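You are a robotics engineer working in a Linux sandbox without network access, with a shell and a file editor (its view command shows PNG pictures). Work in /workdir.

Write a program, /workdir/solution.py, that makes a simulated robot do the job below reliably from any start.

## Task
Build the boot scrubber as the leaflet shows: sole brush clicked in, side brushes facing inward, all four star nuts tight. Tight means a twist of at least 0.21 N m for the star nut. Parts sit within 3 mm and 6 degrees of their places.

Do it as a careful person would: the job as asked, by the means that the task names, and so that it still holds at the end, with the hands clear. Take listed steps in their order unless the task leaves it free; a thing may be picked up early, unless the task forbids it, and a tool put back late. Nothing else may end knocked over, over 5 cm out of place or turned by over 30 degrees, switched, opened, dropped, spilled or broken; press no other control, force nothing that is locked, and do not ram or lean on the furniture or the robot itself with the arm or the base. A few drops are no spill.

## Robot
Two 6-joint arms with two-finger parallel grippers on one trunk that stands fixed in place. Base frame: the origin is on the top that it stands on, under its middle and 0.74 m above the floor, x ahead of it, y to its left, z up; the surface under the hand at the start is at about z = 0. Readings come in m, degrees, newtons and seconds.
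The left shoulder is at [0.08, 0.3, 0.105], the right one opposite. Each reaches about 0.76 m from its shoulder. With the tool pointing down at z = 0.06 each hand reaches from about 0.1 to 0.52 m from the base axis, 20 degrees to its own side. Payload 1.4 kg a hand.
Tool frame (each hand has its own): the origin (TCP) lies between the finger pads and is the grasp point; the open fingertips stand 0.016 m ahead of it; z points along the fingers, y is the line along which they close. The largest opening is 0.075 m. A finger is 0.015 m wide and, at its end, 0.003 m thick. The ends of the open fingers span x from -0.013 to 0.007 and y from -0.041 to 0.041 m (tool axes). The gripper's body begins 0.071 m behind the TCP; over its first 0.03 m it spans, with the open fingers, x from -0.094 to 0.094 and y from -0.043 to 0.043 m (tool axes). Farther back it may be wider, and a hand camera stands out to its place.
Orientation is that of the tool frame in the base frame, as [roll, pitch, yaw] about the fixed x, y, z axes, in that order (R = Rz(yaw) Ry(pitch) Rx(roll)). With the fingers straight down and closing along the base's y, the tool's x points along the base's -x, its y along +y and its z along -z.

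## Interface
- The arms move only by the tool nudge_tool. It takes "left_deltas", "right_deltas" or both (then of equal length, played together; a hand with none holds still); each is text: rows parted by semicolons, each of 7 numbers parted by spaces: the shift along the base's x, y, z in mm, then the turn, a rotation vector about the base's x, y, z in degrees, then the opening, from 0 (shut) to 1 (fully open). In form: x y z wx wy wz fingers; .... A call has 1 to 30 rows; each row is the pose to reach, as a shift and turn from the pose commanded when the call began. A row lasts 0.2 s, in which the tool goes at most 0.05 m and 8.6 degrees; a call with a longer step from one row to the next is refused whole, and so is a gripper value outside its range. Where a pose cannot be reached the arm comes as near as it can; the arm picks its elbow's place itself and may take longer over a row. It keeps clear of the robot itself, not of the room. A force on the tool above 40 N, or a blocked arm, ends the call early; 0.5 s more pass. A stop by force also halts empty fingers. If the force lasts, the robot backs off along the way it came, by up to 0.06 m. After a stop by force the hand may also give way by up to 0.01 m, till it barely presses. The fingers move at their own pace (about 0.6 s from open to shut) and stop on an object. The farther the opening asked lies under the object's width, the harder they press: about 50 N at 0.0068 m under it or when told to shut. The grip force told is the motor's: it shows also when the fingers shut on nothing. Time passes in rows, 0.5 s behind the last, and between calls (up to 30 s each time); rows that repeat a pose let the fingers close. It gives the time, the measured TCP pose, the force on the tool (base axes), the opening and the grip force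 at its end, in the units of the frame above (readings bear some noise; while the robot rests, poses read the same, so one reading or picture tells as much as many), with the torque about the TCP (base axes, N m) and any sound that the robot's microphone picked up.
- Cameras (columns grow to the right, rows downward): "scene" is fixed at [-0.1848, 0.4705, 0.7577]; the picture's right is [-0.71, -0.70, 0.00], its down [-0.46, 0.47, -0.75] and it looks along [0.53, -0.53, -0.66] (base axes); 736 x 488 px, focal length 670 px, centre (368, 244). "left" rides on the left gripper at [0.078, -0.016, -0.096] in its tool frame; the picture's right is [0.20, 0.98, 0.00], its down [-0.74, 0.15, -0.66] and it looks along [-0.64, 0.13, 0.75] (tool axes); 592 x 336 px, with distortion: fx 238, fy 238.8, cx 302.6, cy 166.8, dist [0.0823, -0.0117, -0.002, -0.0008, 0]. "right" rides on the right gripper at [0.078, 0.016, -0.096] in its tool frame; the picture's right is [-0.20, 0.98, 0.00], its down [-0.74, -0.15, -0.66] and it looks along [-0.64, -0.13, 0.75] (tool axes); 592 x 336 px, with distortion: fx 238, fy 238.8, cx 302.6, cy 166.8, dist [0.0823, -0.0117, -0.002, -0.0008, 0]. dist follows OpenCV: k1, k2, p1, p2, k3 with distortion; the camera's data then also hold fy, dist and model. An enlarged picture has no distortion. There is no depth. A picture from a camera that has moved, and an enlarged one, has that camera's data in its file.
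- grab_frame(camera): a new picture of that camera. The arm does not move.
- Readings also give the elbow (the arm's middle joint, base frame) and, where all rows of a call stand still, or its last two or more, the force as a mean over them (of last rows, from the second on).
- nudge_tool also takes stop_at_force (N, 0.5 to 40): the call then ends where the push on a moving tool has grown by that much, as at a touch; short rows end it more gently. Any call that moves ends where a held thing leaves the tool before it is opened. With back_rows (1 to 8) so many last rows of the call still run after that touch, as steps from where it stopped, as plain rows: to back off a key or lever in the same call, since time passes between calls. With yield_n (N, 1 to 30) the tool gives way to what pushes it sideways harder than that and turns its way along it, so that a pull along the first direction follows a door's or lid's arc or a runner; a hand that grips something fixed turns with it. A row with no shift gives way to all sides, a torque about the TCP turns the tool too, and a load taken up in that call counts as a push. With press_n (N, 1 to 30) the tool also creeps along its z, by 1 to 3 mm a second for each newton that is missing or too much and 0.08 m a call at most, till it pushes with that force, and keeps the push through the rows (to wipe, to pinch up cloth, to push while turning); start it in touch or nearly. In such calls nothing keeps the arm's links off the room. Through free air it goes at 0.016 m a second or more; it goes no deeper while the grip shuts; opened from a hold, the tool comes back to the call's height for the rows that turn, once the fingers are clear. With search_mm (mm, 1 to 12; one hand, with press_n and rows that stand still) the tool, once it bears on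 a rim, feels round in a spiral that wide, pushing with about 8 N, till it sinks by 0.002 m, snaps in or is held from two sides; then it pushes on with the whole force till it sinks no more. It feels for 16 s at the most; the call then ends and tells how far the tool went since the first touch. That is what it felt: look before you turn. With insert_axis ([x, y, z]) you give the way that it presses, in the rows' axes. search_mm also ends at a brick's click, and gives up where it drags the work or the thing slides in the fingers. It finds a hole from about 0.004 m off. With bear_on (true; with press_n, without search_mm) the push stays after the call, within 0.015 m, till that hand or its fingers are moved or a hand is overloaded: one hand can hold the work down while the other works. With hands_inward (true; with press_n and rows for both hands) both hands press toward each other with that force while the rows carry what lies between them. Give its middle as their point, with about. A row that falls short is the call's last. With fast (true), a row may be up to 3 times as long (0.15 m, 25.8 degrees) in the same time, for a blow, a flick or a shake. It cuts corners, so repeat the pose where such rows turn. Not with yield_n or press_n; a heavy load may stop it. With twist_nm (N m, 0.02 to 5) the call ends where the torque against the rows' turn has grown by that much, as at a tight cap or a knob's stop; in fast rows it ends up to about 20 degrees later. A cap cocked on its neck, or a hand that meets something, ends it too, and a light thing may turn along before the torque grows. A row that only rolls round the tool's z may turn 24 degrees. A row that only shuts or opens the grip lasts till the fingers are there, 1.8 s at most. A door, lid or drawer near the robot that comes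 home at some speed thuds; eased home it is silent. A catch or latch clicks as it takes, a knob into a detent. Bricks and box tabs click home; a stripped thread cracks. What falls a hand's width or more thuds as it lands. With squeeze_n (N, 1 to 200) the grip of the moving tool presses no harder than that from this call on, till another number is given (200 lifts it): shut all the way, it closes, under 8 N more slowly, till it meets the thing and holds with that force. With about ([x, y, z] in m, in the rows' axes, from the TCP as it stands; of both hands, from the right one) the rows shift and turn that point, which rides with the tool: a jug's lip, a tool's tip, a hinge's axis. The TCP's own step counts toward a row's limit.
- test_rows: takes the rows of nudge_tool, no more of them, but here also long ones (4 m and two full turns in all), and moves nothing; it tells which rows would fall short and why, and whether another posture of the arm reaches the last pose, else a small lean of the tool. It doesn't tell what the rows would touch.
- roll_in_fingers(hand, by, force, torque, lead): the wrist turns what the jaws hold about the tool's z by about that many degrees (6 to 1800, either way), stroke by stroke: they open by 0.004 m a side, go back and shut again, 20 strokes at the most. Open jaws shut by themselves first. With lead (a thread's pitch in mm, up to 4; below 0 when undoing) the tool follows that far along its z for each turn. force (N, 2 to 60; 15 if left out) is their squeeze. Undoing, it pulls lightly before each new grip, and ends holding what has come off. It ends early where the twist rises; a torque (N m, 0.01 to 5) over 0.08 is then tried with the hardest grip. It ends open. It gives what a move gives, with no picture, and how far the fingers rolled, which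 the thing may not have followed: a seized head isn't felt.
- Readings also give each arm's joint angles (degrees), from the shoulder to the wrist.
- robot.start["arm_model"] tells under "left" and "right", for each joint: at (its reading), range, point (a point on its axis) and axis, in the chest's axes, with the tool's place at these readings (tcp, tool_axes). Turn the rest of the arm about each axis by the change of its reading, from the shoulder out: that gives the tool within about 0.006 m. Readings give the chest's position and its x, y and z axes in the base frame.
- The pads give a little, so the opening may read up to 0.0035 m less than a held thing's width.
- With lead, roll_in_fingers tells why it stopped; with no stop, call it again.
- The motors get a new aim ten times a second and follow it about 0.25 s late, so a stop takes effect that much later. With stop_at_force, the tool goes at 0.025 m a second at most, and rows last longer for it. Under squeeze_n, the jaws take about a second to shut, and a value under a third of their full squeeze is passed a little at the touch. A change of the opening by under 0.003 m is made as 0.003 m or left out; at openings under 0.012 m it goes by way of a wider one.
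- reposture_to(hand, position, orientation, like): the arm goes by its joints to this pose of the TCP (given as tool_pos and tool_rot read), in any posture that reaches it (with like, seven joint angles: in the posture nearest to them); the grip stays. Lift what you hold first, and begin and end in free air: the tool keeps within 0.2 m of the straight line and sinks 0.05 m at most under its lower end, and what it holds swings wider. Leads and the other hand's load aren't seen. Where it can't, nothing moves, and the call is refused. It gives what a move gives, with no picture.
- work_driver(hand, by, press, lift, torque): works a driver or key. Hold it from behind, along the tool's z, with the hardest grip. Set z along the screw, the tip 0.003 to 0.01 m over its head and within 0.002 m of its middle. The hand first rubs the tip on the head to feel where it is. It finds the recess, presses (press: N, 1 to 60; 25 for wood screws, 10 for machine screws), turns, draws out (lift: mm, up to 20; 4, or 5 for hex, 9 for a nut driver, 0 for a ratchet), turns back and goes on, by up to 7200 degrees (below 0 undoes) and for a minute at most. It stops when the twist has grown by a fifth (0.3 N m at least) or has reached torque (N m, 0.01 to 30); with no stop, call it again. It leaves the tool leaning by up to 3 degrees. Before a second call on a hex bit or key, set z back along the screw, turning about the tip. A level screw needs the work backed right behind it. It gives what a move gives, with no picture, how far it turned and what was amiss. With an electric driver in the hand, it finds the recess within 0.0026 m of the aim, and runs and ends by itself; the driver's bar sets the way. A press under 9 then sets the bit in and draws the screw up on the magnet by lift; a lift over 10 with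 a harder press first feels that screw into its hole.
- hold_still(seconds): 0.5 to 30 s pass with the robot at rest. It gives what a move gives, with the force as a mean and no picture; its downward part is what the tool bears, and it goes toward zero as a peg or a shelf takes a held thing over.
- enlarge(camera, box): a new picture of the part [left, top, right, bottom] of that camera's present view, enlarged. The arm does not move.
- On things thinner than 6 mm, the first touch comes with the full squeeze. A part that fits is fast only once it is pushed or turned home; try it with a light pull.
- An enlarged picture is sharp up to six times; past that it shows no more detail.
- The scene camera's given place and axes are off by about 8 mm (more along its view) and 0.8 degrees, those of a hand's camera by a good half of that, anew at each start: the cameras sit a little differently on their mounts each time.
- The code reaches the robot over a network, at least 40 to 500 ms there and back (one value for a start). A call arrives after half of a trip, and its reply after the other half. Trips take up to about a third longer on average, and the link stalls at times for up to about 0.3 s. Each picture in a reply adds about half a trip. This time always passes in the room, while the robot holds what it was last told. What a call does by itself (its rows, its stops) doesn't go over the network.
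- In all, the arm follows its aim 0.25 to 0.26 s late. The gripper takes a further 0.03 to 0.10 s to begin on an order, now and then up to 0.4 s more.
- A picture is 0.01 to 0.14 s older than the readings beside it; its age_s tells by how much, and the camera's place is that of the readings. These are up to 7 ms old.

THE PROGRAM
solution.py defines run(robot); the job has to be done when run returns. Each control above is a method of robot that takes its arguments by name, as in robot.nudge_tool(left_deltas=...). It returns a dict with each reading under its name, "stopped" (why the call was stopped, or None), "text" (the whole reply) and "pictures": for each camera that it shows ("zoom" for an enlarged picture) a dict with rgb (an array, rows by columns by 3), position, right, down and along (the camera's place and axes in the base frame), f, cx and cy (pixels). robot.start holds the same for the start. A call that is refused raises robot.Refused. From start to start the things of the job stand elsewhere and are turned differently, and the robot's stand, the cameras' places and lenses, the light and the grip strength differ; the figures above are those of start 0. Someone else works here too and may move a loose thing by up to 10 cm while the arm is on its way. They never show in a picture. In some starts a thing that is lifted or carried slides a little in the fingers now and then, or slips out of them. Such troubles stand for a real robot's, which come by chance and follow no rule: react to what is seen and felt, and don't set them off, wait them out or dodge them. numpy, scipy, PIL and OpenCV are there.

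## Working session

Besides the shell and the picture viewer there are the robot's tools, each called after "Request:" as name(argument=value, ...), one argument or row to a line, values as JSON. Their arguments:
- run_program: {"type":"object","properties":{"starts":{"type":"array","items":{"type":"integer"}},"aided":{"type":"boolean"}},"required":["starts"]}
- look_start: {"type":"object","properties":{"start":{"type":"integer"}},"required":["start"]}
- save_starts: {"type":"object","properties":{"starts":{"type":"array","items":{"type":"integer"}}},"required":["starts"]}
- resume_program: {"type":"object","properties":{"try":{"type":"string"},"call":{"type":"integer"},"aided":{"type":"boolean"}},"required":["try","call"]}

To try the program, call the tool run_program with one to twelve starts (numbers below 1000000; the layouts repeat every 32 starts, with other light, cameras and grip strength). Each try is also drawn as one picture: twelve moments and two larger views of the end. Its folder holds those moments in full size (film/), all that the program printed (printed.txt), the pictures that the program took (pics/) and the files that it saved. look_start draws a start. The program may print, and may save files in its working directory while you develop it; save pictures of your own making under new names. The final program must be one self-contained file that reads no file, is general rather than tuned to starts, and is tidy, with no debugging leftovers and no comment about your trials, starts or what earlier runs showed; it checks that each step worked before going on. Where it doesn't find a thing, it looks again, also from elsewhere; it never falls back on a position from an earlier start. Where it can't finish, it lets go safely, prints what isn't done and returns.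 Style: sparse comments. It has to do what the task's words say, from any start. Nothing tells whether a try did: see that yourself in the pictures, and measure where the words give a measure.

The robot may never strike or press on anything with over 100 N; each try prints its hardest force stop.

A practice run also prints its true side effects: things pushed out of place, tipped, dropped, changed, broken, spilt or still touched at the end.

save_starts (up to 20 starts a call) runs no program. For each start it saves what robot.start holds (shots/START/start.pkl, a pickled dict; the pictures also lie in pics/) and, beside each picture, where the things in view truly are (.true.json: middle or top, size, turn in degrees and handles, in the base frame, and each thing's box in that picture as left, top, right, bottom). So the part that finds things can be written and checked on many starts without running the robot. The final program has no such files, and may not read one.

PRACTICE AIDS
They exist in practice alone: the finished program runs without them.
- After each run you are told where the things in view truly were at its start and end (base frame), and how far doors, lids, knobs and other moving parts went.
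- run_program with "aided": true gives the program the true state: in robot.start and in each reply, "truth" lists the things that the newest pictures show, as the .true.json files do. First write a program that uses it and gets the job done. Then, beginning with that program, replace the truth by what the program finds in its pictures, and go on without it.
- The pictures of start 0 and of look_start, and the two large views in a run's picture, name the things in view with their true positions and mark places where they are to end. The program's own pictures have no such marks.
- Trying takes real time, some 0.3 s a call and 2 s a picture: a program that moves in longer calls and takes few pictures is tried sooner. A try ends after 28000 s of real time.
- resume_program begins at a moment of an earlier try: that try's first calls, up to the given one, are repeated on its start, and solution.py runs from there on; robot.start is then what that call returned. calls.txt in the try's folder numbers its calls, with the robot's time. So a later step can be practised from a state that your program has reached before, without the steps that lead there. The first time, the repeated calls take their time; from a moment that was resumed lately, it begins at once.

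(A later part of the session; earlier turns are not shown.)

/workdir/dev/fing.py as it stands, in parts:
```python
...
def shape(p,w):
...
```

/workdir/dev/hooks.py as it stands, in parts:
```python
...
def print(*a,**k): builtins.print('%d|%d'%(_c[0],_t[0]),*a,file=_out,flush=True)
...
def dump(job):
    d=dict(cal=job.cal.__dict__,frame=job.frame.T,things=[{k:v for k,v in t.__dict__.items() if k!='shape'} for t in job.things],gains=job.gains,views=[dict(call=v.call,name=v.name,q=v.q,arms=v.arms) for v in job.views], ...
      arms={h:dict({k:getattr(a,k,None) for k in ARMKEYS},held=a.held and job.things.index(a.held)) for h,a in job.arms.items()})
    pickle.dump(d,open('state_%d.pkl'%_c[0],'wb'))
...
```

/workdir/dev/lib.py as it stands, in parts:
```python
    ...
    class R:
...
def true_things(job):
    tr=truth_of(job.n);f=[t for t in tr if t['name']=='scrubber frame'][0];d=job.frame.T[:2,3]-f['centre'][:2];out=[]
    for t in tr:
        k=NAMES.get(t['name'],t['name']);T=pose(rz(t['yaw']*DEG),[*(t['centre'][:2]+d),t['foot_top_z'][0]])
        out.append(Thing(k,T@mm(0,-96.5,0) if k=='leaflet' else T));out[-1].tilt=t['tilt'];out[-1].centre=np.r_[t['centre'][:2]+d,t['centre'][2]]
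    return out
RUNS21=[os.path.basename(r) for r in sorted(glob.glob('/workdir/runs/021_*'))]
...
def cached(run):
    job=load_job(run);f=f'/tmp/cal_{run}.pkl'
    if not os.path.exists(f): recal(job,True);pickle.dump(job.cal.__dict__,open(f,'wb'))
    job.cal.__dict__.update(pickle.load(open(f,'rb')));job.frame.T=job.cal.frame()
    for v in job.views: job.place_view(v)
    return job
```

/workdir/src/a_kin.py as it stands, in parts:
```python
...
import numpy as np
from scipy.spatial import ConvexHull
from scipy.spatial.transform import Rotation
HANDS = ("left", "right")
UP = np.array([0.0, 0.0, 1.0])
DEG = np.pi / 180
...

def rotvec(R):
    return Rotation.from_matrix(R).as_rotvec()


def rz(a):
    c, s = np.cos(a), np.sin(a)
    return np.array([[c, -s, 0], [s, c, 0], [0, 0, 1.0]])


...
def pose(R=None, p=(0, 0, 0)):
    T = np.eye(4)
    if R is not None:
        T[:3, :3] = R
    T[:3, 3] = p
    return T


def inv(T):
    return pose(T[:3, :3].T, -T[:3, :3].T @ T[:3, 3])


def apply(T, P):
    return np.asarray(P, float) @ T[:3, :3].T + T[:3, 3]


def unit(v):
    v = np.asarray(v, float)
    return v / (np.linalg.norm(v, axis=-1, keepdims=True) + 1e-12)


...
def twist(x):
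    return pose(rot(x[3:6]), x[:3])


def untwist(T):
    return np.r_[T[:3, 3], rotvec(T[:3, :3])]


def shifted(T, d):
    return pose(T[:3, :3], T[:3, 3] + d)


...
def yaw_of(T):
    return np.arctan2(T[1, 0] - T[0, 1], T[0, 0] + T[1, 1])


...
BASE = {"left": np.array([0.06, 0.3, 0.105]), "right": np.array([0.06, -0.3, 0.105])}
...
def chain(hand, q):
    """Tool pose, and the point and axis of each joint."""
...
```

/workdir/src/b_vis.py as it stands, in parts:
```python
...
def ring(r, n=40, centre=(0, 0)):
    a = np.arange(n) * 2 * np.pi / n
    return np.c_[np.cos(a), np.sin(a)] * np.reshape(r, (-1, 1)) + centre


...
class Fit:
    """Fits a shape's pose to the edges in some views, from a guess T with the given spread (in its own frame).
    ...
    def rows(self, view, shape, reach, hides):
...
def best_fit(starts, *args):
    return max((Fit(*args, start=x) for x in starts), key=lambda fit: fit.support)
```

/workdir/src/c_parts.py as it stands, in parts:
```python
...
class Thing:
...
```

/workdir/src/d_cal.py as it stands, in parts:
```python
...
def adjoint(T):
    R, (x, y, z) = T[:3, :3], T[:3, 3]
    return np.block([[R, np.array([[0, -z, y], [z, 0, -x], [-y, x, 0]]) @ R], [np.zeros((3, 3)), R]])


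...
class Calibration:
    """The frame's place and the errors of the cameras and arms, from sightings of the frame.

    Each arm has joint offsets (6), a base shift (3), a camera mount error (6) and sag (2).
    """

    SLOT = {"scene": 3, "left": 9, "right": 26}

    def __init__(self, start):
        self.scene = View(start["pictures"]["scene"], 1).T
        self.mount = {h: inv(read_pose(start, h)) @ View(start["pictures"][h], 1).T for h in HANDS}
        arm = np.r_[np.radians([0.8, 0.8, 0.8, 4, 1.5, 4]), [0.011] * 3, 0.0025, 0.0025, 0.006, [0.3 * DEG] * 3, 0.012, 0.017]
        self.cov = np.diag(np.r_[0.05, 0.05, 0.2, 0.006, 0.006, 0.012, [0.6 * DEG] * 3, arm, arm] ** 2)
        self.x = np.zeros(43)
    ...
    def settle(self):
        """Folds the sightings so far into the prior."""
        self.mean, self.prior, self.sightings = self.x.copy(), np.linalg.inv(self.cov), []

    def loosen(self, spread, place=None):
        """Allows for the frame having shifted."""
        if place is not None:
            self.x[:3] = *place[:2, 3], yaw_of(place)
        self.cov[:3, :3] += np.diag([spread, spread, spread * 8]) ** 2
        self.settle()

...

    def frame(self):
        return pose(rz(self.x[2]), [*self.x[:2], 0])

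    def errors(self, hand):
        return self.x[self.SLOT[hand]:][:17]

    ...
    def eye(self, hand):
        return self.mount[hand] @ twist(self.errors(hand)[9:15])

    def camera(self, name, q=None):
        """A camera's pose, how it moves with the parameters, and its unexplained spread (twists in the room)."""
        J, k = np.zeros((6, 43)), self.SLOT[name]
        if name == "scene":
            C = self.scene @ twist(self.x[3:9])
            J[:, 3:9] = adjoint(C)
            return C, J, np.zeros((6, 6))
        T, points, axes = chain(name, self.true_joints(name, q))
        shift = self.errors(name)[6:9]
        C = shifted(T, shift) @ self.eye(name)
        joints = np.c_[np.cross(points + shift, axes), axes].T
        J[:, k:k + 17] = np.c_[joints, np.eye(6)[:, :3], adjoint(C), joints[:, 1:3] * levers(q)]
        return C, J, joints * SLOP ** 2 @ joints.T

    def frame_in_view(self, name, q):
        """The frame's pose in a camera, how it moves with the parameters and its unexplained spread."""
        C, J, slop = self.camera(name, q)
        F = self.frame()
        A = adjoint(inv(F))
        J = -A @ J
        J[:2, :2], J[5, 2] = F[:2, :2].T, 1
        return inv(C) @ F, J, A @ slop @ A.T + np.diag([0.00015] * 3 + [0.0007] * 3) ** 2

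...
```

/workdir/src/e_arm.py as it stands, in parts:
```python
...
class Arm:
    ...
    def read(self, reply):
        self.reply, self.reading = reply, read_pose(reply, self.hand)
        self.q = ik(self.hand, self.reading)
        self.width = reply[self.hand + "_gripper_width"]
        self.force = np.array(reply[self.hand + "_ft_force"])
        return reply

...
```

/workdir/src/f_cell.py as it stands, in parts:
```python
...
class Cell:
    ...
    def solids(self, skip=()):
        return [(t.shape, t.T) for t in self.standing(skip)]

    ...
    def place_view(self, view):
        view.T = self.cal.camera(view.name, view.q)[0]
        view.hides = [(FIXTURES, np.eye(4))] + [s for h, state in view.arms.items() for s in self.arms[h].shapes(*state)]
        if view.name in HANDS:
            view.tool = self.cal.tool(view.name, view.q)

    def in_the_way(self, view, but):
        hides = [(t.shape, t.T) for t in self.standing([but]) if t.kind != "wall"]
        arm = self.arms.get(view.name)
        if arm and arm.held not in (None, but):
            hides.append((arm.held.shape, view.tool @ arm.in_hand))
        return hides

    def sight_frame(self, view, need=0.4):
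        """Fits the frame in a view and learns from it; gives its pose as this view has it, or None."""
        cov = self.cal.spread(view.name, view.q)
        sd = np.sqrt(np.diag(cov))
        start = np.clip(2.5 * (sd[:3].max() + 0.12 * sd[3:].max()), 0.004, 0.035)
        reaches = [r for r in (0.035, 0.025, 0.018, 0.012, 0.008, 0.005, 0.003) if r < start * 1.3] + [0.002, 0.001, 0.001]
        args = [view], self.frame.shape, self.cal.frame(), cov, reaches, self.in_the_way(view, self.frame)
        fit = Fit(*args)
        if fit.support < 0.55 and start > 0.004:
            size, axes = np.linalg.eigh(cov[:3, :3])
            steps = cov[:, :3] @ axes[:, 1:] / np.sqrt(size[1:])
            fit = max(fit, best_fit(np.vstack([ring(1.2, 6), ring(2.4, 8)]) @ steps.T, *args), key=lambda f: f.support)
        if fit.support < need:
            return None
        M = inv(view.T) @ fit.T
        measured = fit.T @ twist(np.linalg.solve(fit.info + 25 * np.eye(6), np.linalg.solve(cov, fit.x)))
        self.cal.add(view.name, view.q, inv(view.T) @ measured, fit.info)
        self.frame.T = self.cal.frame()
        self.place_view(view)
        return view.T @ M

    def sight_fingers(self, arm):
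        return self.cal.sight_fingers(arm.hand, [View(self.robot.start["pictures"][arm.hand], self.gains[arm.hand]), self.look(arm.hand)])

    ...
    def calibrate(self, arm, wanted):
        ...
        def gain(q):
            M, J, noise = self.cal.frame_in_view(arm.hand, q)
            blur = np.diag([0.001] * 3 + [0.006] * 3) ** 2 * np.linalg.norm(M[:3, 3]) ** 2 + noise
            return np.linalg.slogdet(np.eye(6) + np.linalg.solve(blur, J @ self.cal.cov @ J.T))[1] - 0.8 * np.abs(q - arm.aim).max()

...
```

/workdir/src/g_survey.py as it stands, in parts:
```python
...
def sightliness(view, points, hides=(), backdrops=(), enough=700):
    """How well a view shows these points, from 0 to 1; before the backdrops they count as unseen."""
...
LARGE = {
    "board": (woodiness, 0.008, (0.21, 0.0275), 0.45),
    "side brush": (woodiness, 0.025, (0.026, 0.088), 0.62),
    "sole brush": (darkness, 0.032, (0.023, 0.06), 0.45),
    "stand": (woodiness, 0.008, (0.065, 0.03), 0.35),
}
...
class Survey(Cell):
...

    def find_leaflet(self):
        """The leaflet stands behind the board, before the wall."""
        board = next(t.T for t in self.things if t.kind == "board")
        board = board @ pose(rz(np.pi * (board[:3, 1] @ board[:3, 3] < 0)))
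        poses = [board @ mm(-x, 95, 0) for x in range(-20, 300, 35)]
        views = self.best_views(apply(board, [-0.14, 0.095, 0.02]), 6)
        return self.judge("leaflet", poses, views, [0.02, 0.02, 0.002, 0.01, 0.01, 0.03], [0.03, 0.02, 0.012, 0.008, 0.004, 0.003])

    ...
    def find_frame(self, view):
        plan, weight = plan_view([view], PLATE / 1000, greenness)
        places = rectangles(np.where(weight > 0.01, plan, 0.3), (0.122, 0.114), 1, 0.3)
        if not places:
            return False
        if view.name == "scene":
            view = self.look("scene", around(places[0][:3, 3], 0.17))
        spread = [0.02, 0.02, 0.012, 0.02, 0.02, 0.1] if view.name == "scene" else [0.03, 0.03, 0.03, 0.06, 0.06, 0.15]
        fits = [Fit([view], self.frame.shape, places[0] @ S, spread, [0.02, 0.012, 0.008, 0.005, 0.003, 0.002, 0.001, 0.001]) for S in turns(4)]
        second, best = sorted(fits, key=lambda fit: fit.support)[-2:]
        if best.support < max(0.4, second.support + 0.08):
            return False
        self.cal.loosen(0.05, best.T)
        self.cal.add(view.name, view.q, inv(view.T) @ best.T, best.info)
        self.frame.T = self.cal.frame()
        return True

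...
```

```bash
cd /workdir && cat > dev/reg.py <<'EOF'
exec(open('/workdir/dev/lib.py').read())
for run in sys.argv[1:]:
    job=cached(run);tt=true_things(job);job.things=[Thing(*t) for t in pickle.load(open(f'/tmp/big_{run}.pkl','rb'))]
    for h in HANDS: print(h,job.cal.errors(h)*np.r_[[57.3]*6,[1000]*6,[57.3]*5])
    for t in tt:
        if t.kind!='nut' or t.tilt>5: continue
        s=''
        for v in job.views:
            if sightliness(v,t.centre[None],job.solids())[0]<.25: continue
            f=best_fit([np.r_[x,0,0,0,0] for x in np.vstack([[0,0],ring(.012,6)])],[v],t.shape,t.T,[.02,.02,.0005,.005,.005,.3],[.008,.005,.003,.002,.001],job.solids())
            if f.support>.5: s+=' %s(%.0f,%.0f)'%(v.name[0],*((f.T-t.T)[:2,3]*1000))
        print(t.centre[:2],s)
EOF
python3 dev/reg.py 021_start0 021_start19 021_start11 021_start22
```

```text
left [  0.25   0.25  -0.54  -3.54   0.27   1.03 -13.1   -1.66   0.31  -0.1    0.09   0.38  -0.15  -0.02   0.03   0.84   1.47]
right [-0.97 -0.01 -0.18  3.63 -1.17 -1.46 13.32  2.02 -3.38  0.19 -0.04 -0.46  0.07  0.03 -0.06  0.49  1.41]
[ 0.55 -0.18]  l(-3,-4) r(-1,-3) r(-13,-6) r(-2,-2) r(3,-4) r(-3,-4) r(9,0)
[ 0.64 -0.38]  r(-16,-1) r(-14,-3) r(-12,-2) r(-17,-5)
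[ 0.33 -0.27]  l(-4,-3) r(-3,-1) r(-1,-0) l(-1,-2) l(-1,-2) r(-4,2) r(-5,1)
left [ 1.01  0.01 -0.08 -2.18 -2.54  0.77 -4.01  1.86 -0.26 -0.14  0.03 -0.06 -0.01 -0.07 -0.    0.97  1.75]
right [-1.23  0.17 -0.41  1.19  1.18  1.99  3.94 -1.92 -4.87  0.1   0.06  0.46 -0.08  0.09  0.04  0.53  1.47]
[ 0.49 -0.08]  l(-3,-2) l(1,-6) s(10,0) s(10,0) l(-2,-3) l(-0,-4) l(2,-3) r(-3,-3)
[ 0.29 -0.21]  l(-6,3) l(-2,-5) l(-2,-5) l(-1,-7) l(-3,-6) l(-0,-4) r(-4,-0) s(8,0) s(8,0) l(-3,-2) l(-2,-3) l(2,-6) l(-2,-2) l(-0,-1) r(-4,2) r(-3,1) r(-3,3)
[ 0.57 -0.25]  r(-13,-2) r(-15,-6) s(10,-2) s(9,-2) l(-1,-7) r(-7,-3) r(-24,-7)
[ 0.38 -0.34]  r(-14,-2) r(-10,-2) r(-12,-0) l(-1,-4) r(-14,-2)
left [ 0.39  0.1  -0.02  3.    2.35  0.83 -2.5  -0.86 -3.89 -0.12  0.04 -0.51  0.03 -0.01  0.05  0.3   1.65]
right [-0.53 -0.26  0.24  2.2   1.76 -0.63  2.7   1.1  -2.7   0.05  0.04  0.15 -0.05  0.03  0.    0.98  1.79]
[ 0.45 -0.45]  r(-2,-1) r(0,-1) r(2,-2) r(-1,-3)
[ 0.41 -0.13]  l(-2,4) l(2,-1) l(2,4) l(1,2) l(0,5) l(-4,3) r(0,3) r(-1,2) l(-3,5) l(1,5) l(4,3) r(0,2) r(1,1) r(0,3)
[ 0.23 -0.31]  l(4,2) r(2,-1) s(3,-2) l(3,-7) l(3,-2) r(2,0) r(-0,-4)
left [ 0.77 -0.42  0.26 -0.93 -1.31  0.47 -1.81  2.08  1.57 -0.06 -0.02  0.17 -0.04 -0.03 -0.    1.08  1.94]
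right [-1.05  0.41 -0.55  3.14  1.46 -4.12  8.89  3.75 -6.64  0.03 -0.04 -0.32  0.14  0.01 -0.01  0.91  1.11]
[ 0.32 -0.06]  l(-1,1) l(3,-7) r(0,-1) s(1,-0) s(1,-0) l(3,-4) l(3,-3) r(2,1)
[ 0.08 -0.09]  l(-2,-10) s(0,-0) s(0,-0) l(-1,-7) r(1,-2) r(-0,1) r(1,-1)
[ 0.18 -0.2 ]  l(3,-7) l(1,-12) s(1,1) s(1,1) l(2,-8) l(1,-7) r(-1,-0)
[ 0.32 -0.3 ]  l(6,-8) r(-8,-2) s(1,1) s(1,1) r(-11,-3) r(-7,-0)
```

```bash
cd /workdir && python3 - <<'EOF'
def sub(f,a,b,n=1):
    s=open(f).read();assert a in s,(f,a);open(f,'w').write(s.replace(a,b,n))
f='src/d_cal.py'
s=open(f).read()
s=s.replace('''    """The frame's place and the errors of the cameras and arms, from sightings of the frame.

    Each arm has joint offsets (6), a base shift (3), a camera mount error (6) and sag (2).
    """
''','''    """The errors of the cameras and arms, from sightings of landmarks.

    Each arm has joint offsets (6), a base shift (3), a camera mount error (6) and sag (2).
    Each landmark has a place (x, y, yaw), known by its index in x; the frame's is 0.
    """
''')
s=s.replace('''    def loosen(self, spread, place=None):
        """Allows for the frame having shifted."""
        if place is not None:
            self.x[:3] = *place[:2, 3], yaw_of(place)
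''','''    def new_landmark(self, place):
        self.x = np.r_[self.x, place[:2, 3], yaw_of(place)]
        self.mean = np.r_[self.mean, self.x[-3:]]
        self.cov = block_diag(self.cov, np.diag([0.008, 0.008, 0.03]) ** 2)
        self.prior = block_diag(self.prior, np.diag([0.02, 0.02, 0.1]) ** -2 if False else np.diag([2500, 2500, 100]))
        return len(self.x) - 3

    def loosen(self, spread, place=None):
        """Allows for the frame having shifted."""
        if place is not None:
            self.x[:3] = *place[:2, 3], yaw_of(place)
'''.replace("np.diag([0.02, 0.02, 0.1]) ** -2 if False else ",""))
s=s.replace('''    def frame(self):
        return pose(rz(self.x[2]), [*self.x[:2], 0])
''','''    def place(self, mark=0):
        return pose(rz(self.x[mark + 2]), [*self.x[mark:mark + 2], 0])
''')
s=s.replace("np.zeros((6, 43))","np.zeros((6, len(self.x)))")
a=s.index('    def frame_in_view')
s=s[:a]+'''    def expected(self, name, q, mark=0):
        """A landmark's pose in a camera, how it moves with the parameters and its unexplained spread."""
        C, J, slop = self.camera(name, q)
        F = self.place(mark)
        A = adjoint(inv(F))
        J = -A @ J
        J[:2, mark:mark + 2], J[5, mark + 2] = F[:2, :2].T, 1
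        rough = [0.0007] * 3 + [0.012, 0.012, 0.003] if mark else [0.00015] * 3 + [0.0007] * 3
        return inv(C) @ F, J, A @ slop @ A.T + np.diag(rough) ** 2

    def spread(self, name, q, mark=0):
        _, J, noise = self.expected(name, q, mark)
        return J @ self.cov @ J.T + noise

    def add(self, name, q, M, info, mark=0):
        self.sightings.append((name, q, mark, M, np.linalg.inv(info + np.eye(6) * 25)))
        for softness in (400, 100, 25):
            H, g = self.prior.copy(), self.prior @ (self.x - self.mean)
            for name, q, mark, M, cov in self.sightings:
                expected, J, noise = self.expected(name, q, mark)
                r, W = untwist(inv(M) @ expected), np.linalg.inv(cov + noise)
                if softness < 400 or M is not self.sightings[-1][3]:
                    W = W / (1 + r @ W @ r / softness)
                H += J.T @ W @ J
                g += J.T @ W @ r
            self.cov = np.linalg.inv(H)
            self.x = self.x - self.cov @ g
'''
open(f,'w').write(s)
sub('src/a_kin.py','from scipy.spatial import','from scipy.linalg import block_diag\nfrom scipy.spatial import')
sub('src/a_kin.py','''def rotvec(R):
    return Rotation.from_matrix(R).as_rotvec()
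''','''def rotvec(R):
    v = np.array([R[2, 1] - R[1, 2], R[0, 2] - R[2, 0], R[1, 0] - R[0, 1]]) / 2
    sin, cos = np.linalg.norm(v), (np.trace(R) - 1) / 2
    return v * np.arctan2(sin, cos) / max(sin, 1e-12) if cos > -0.9 else Rotation.from_matrix(R).as_rotvec()
''')
f='src/f_cell.py'
s=open(f).read();a=s.index('    def sight_frame');b=s.index('    def sight_fingers')
s=s[:a]+'''    def sight_landmark(self, view, thing, mark, need):
        """Fits a landmark in a view and learns from it; gives its pose as this view has it, or None."""
        cov = self.cal.spread(view.name, view.q, mark)
        sd = np.sqrt(np.diag(cov))
        start = np.clip(2.5 * (sd[:3].max() + 0.12 * sd[3:].max()), 0.004, 0.035)
        reaches = [r for r in (0.035, 0.025, 0.018, 0.012, 0.008, 0.005, 0.003) if r < start * 1.3] + [0.002, 0.001, 0.001]
        args = [view], thing.shape, self.cal.place(mark), cov, reaches, self.in_the_way(view, thing)
        fit = Fit(*args)
        if fit.support < 0.55 and start > 0.004 and fit.count > 100:
            size, axes = np.linalg.eigh(cov[:3, :3])
            steps = cov[:, :3] @ axes[:, 1:] / np.sqrt(size[1:])
            fit = max(fit, best_fit(np.vstack([ring(1.2, 6), ring(2.4, 8)]) @ steps.T, *args), key=lambda f: f.support)
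        if fit.support < need:
            return None
        M = inv(view.T) @ fit.T
        measured = fit.T @ twist(np.linalg.solve(fit.info + 25 * np.eye(6), np.linalg.solve(cov, fit.x)))
        self.cal.add(view.name, view.q, inv(view.T) @ measured, fit.info, mark)
        thing.T = self.cal.place(mark)
        self.place_view(view)
        return view.T @ M

    def sight_frame(self, view, need=0.45):
        return self.sight_landmark(view, self.frame, 0, need)

'''+s[b:]
s=s.replace('self.cal.frame_in_view(','self.cal.expected(')
open(f,'w').write(s)
f='src/g_survey.py'
s=open(f).read().replace('self.cal.frame()','self.cal.place()')
s=s.replace('''    def find_leaflet(self):''','''    def tie_views(self):
        """Refines the calibration all over the table, with the large things as landmarks."""
        marks = {t: self.cal.new_landmark(t.T) for t in self.things if t.kind in LARGE}
        shown = [(sightliness(view, apply(t.T, t.shape.corners[::2]) + UP * 0.002, self.solids([t])).mean(), view, t)
                 for view in self.views for t in marks]
        for worth, view, thing in sorted(shown, key=lambda s: -s[0]):
            if worth > 0.15:
                self.place_view(view)
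                self.sight_landmark(view, thing, marks[thing], 0.55)
        for thing, mark in [(self.frame, 0), *marks.items()]:
            thing.T = self.cal.place(mark)
        for view in self.views:
            self.place_view(view)
        self.cal.settle()

    def find_leaflet(self):''')
open(f,'w').write(s)
s=open('dev/lib.py').read().replace('cal.frame()','cal.place()');s+='''
def tied(run):
    job=cached(run);job.things=[Thing(*t) for t in pickle.load(open(f'/tmp/big_{run}.pkl','rb'))];f=f'/tmp/tie_{run}.pkl'
    if not os.path.exists(f):
        t=time.time();job.cal.sightings=[s if len(s)==5 else (s[0],s[1],0,*s[2:]) for s in job.cal.sightings];job.tie_views();print('tie %.1fs'%(time.time()-t));pickle.dump((job.cal.__dict__,[t.T for t in job.things]),open(f,'wb'))
    d,Ts=pickle.load(open(f,'rb'));job.cal.__dict__.update(d);job.frame.T=job.cal.place()
    for t,T in zip(job.things,Ts): t.T=T
    for v in job.views: job.place_view(v)
    return job
'''
open('dev/lib.py','w').write(s)
s=open('dev/reg.py').read().replace("job=cached(run);tt=true_things(job);job.things=[Thing(*t) for t in pickle.load(open(f'/tmp/big_{run}.pkl','rb'))]","job=tied(run);tt=true_things(job)");open('dev/reg.py','w').write(s)
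EOF
python3 dev/reg.py 021_start0 021_start19 021_start11 021_start22
```

```text
tie 9.8s
left [  0.37   0.23  -0.73  -3.34   0.31   0.71 -15.04  -1.54  -0.57  -0.08   0.12   0.21  -0.14  -0.02   0.02   0.77   1.38]
right [-0.1  -0.13  0.06  3.54 -1.13 -1.05 16.49  0.67 -2.58  0.2  -0.06 -0.78 -0.06  0.05 -0.06  0.56  1.58]
[ 0.55 -0.18]  l(-3,-1) r(-1,-1) r(-9,-0) s(-1,0) r(-3,1) r(-3,-1) r(-6,1)
[ 0.64 -0.38]  r(-9,0) r(-10,1) s(1,-3) r(-6,2) r(-10,-1)
[ 0.32 -0.26]  l(-2,-3) r(-1,-0) r(0,0) s(-2,0) s(-2,0) l(1,-4) l(1,-2) r(-2,3) r(-2,1)
tie 10.5s
left [ 1.2   0.04  0.11 -2.3  -2.6   0.6  -3.29 -1.53  0.5  -0.15  0.   -0.14 -0.04 -0.09 -0.01  0.68  1.86]
right [-0.85  0.63 -0.43  1.1   1.34  2.02  7.71 -7.16 -3.86  0.11  0.07  0.45 -0.09  0.08  0.03 -0.21  1.32]
[ 0.49 -0.08]  l(-3,-1) l(-1,-3) s(-1,-2) s(-1,-2) l(-2,-1) l(-1,-2) l(1,-1) r(-3,-2)
[ 0.29 -0.21]  l(-5,3) l(-1,-3) l(-1,-3) l(-0,-5) l(-2,-4) l(1,-2) r(-3,-0) s(-1,-0) s(-1,-0) l(-2,-1) l(-2,-2) l(1,-4) l(-1,-1) l(0,-1) r(-3,2) r(-1,1) r(-3,3)
[ 0.57 -0.25]  r(-14,1) r(-13,-4) s(-2,-3) s(-2,-3) l(-1,-4) r(-6,-0) r(-20,-5)
[ 0.38 -0.35]  r(-10,-2) r(-6,-1) r(-9,0) l(1,-3) r(-11,-2)
tie 9.9s
left [-0.28  0.23 -0.16  3.1   2.22  0.59  2.23  1.66 -4.34 -0.2   0.06 -0.61  0.02 -0.    0.09  0.01  1.55]
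right [-0.29 -0.24  0.3   2.33  1.85  0.14  4.92  0.07 -1.71  0.2   0.06  0.12 -0.06  0.08 -0.02  1.25  1.75]
[ 0.45 -0.45]  r(0,1) r(0,1) r(1,1) r(-0,-1)
[ 0.41 -0.13]  l(-2,3) l(0,-1) l(1,3) l(-1,1) l(-0,4) l(-4,2) r(-1,2) r(-0,1) l(-3,4) l(0,4) l(3,2) r(-0,0) r(-0,0) r(0,1)
[ 0.23 -0.31]  l(2,1) r(1,-1) s(-3,6) l(1,-6) l(1,-1) r(1,0) r(1,-2)
tie 6.1s
left [ 0.55 -0.27 -0.   -0.71 -1.22  0.21 -1.56  2.42  0.3  -0.14 -0.03 -0.13 -0.03 -0.07  0.    1.15  1.67]
right [-0.94  0.53 -0.88  3.47  1.48 -4.09  9.91  2.35 -8.02  0.07 -0.02 -0.23  0.13  0.02 -0.02  0.86  0.76]
[ 0.32 -0.06]  l(-2,1) l(2,-5) r(1,-1) s(3,-1) s(3,-1) l(2,-3) l(2,-2) r(2,-0)
[ 0.08 -0.09]  l(-3,-8) s(2,-2) s(2,-2) l(-1,-6) r(2,-2) r(-0,-0) r(1,-1)
[ 0.18 -0.2 ]  l(2,-5) l(0,-9) s(3,-1) s(3,-1) l(1,-7) l(1,-7) r(-0,-1)
[ 0.32 -0.3 ]  l(5,-6) r(-7,-2) s(6,-1) s(6,-1) r(-10,-4) r(-6,-1)
```

```bash
cd /workdir && cat > dev/ext.py <<'EOF'
exec(open('/workdir/dev/lib.py').read())
from scipy.optimize import least_squares
f='/tmp/sights.pkl'
if not os.path.exists(f):
    D={}
    for run in RUNS21:
        job=cached(run);job.things=[Thing(*t) for t in pickle.load(open(f'/tmp/big_{run}.pkl','rb'))]
        job.cal.sightings=[s if len(s)==5 else (s[0],s[1],0,*s[2:]) for s in job.cal.sightings];job.cal.settle=lambda:None;job.tie_views();del job.cal.settle;D[run]=job.cal
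    pickle.dump({k:c.__dict__ for k,c in D.items()},open(f,'wb'))
D=pickle.load(open(f,'rb'))
def feats(h,q):
    T,pts,ax=chain(h,q);com=apply(T,[-.04,0,-.11]);lev=(np.cross(com-pts,-UP)*ax).sum(1)
    tw=lambda p,a:np.r_[np.cross(p,a),a];J=np.array([tw(p,a) for p,a in zip(pts,ax)])
    F={'sag4':[J[3]*lev[3]/.15],'sag5':[J[4]*lev[4]/.1],'sag6':[J[5]*lev[5]/.04],'tilt':[tw(BASE[h],np.eye(3)[0]),tw(BASE[h],np.eye(3)[1])]}
    for k in range(6): F['scale%d'%(k+1)]=[J[k]*(q[k]-[0,0,1.5,1,0,0][k])]
    F['twist2']=[tw(pts[1],rz(q[0])[:,0])];F['twist4']=[tw(pts[3],unit(pts[3]-pts[2]))];F['yaw4']=[tw(pts[3],np.cross(unit(pts[3]-pts[2]),ax[3]))]
    F['len2']=[np.r_[unit(pts[2]-pts[1])*.2,0,0,0]];F['len3']=[np.r_[unit(pts[3]-pts[2])*.2,0,0,0]];F['tool']=[np.r_[T[:3,k]*.2,0,0,0] for k in range(3)]
    return F
keys=list(feats('left',np.ones(6)))
def solve(d,use):
    cal=Calibration.__new__(Calibration);cal.__dict__.update(d);n=len(cal.x);rows=[]
    for name,q,mark,M,cov in cal.sightings:
        E,J,noise=cal.expected(name,q,mark);r=untwist(inv(M)@E);W=np.linalg.inv(cov+noise);A=adjoint(inv(cal.place(mark)))
        cols=[]
        for h in HANDS:
            F=feats(h,q if name==h else np.ones(6));cols+=[-A@c*(name==h) for k in use for c in F[k]]
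        rows.append((r,np.c_[J,np.array(cols).reshape(-1,6).T],W))
    m=rows[0][1].shape[1]-n;P=block_diag(cal.prior,np.eye(m)/(.7*DEG)**2);x0=np.r_[cal.x-cal.mean,np.zeros(m)];dx=np.zeros(n+m)
    for _ in range(6):
        H=P.copy();g=P@(x0+dx);cost=(x0+dx)@P@(x0+dx)
        for r,J,W in rows:
            e=r+J@dx;c=e@W@e;w=1/(1+c/25);H+=w*J.T@W@J;g+=w*J.T@W@e;cost+=25*np.log(1+c/25)
        dx-=np.linalg.solve(H,g)
    return cost+np.linalg.slogdet(H)[1]-np.linalg.slogdet(P)[1],dx[n:]/DEG,len(rows)
use=[];base=[solve(d,use) for d in D.values()];print('base',sum(b[0] for b in base),sum(b[2] for b in base))
for rnd in range(5):
    res={k:[solve(d,use+[k]) for d in D.values()] for k in keys if k not in use}
    order=sorted(res,key=lambda k:sum(b[0] for b in res[k]));print(' '.join('%s %.0f'%(k,sum(b[0] for b in res[k])) for k in order[:7]))
    k=order[0];use.append(k);X=np.array([b[1] for b in res[k]]).reshape(24,-1);print('  ',use,'mean',X.mean(0),'sd',X.std(0))
EOF
time python3 dev/ext.py
```

```text
base 5594.739115886716 738
tilt 4625 yaw4 5397 twist2 5406 twist4 5546 scale3 5584 scale2 5585 sag6 5594
   ['tilt'] mean [-0.03 -0.69] sd [0.23 0.2 ]
sag5 4615 sag6 4628 len2 4636 sag4 4637 len3 4638 scale2 4644 scale5 4647
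   ['tilt', 'sag5'] mean [-0.04 -0.76  0.37] sd [0.18 0.2  0.22]
sag6 4618 sag4 4619 len2 4625 len3 4628 scale4 4632 scale2 4635 twist4 4639
   ['tilt', 'sag5', 'sag6'] mean [-0.04 -0.76  0.36 -0.05] sd [0.18 0.2  0.22 0.12]
sag4 4622 len2 4628 len3 4631 scale4 4635 scale2 4638 twist4 4642 scale3 4644
   ['tilt', 'sag5', 'sag6', 'sag4'] mean [-0.03 -0.77  0.39 -0.03  0.28] sd [0.18 0.21 0.24 0.12 0.2 ]
len2 4632 len3 4636 scale2 4643 scale4 4645 twist4 4647 scale3 4648 scale5 4655
   ['tilt', 'sag5', 'sag6', 'sag4', 'len2'] mean [-0.03 -0.77  0.39 -0.03  0.29 -0.07] sd [0.18 0.21 0.24 0.12 0.19 0.23]
real	2m23.569s
user	2m22.983s
sys	0m0.304s
```

```bash
cd /workdir && ls && wc -l src/*.py dev/*.py && cat build.sh
```

```text
__pycache__
build.sh
dev
pics
runs
shots
solution.py
src
start0
   160 src/a_kin.py
   276 src/b_vis.py
   182 src/c_parts.py
   131 src/d_cal.py
   154 src/e_arm.py
   234 src/f_cell.py
   293 src/g_survey.py
   143 src/h_job.py
     1 dev/blob.py
    19 dev/col.py
    13 dev/cr.py
    36 dev/dims.py
    18 dev/dl.py
    12 dev/ds.py
    39 dev/ext.py
    43 dev/fing.py
    13 dev/fr.py
    21 dev/guard.py
    30 dev/held.py
    86 dev/hooks.py
    21 dev/kin0.py
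    33 dev/layouts.py
    71 dev/lib.py
    13 dev/mont.py
    20 dev/offline.py
   117 dev/p_kin.py
    21 dev/p_models.py
    51 dev/p_probe.py
   263 dev/p_vis.py
    11 dev/pl.py
    12 dev/pl2.py
    12 dev/reg.py
    14 dev/t1.py
    14 dev/t10.py
    14 dev/t11.py
    14 dev/t12.py
    10 dev/t13.py
    10 dev/t2.py
    25 dev/t3.py
    19 dev/t4.py
    16 dev/t5.py
    50 dev/t6.py
    48 dev/t7.py
    14 dev/t8.py
    17 dev/t9.py
    35 dev/tools.py
    16 dev/x1.py
    17 dev/x2.py
    23 dev/x3.py
    17 dev/x4.py
    12 dev/x5.py
    18 dev/x6.py
    42 dev/y1.py
    26 dev/y2.py
    33 dev/y3.py
    23 dev/y4.py
    16 dev/y5.py
  3092 total
#!/bin/bash
# ./build.sh [dev files...]  -> solution.py
cd /workdir; cat src/*.py "$@" > solution.py; python3 -m py_compile solution.py && wc -l solution.py
```

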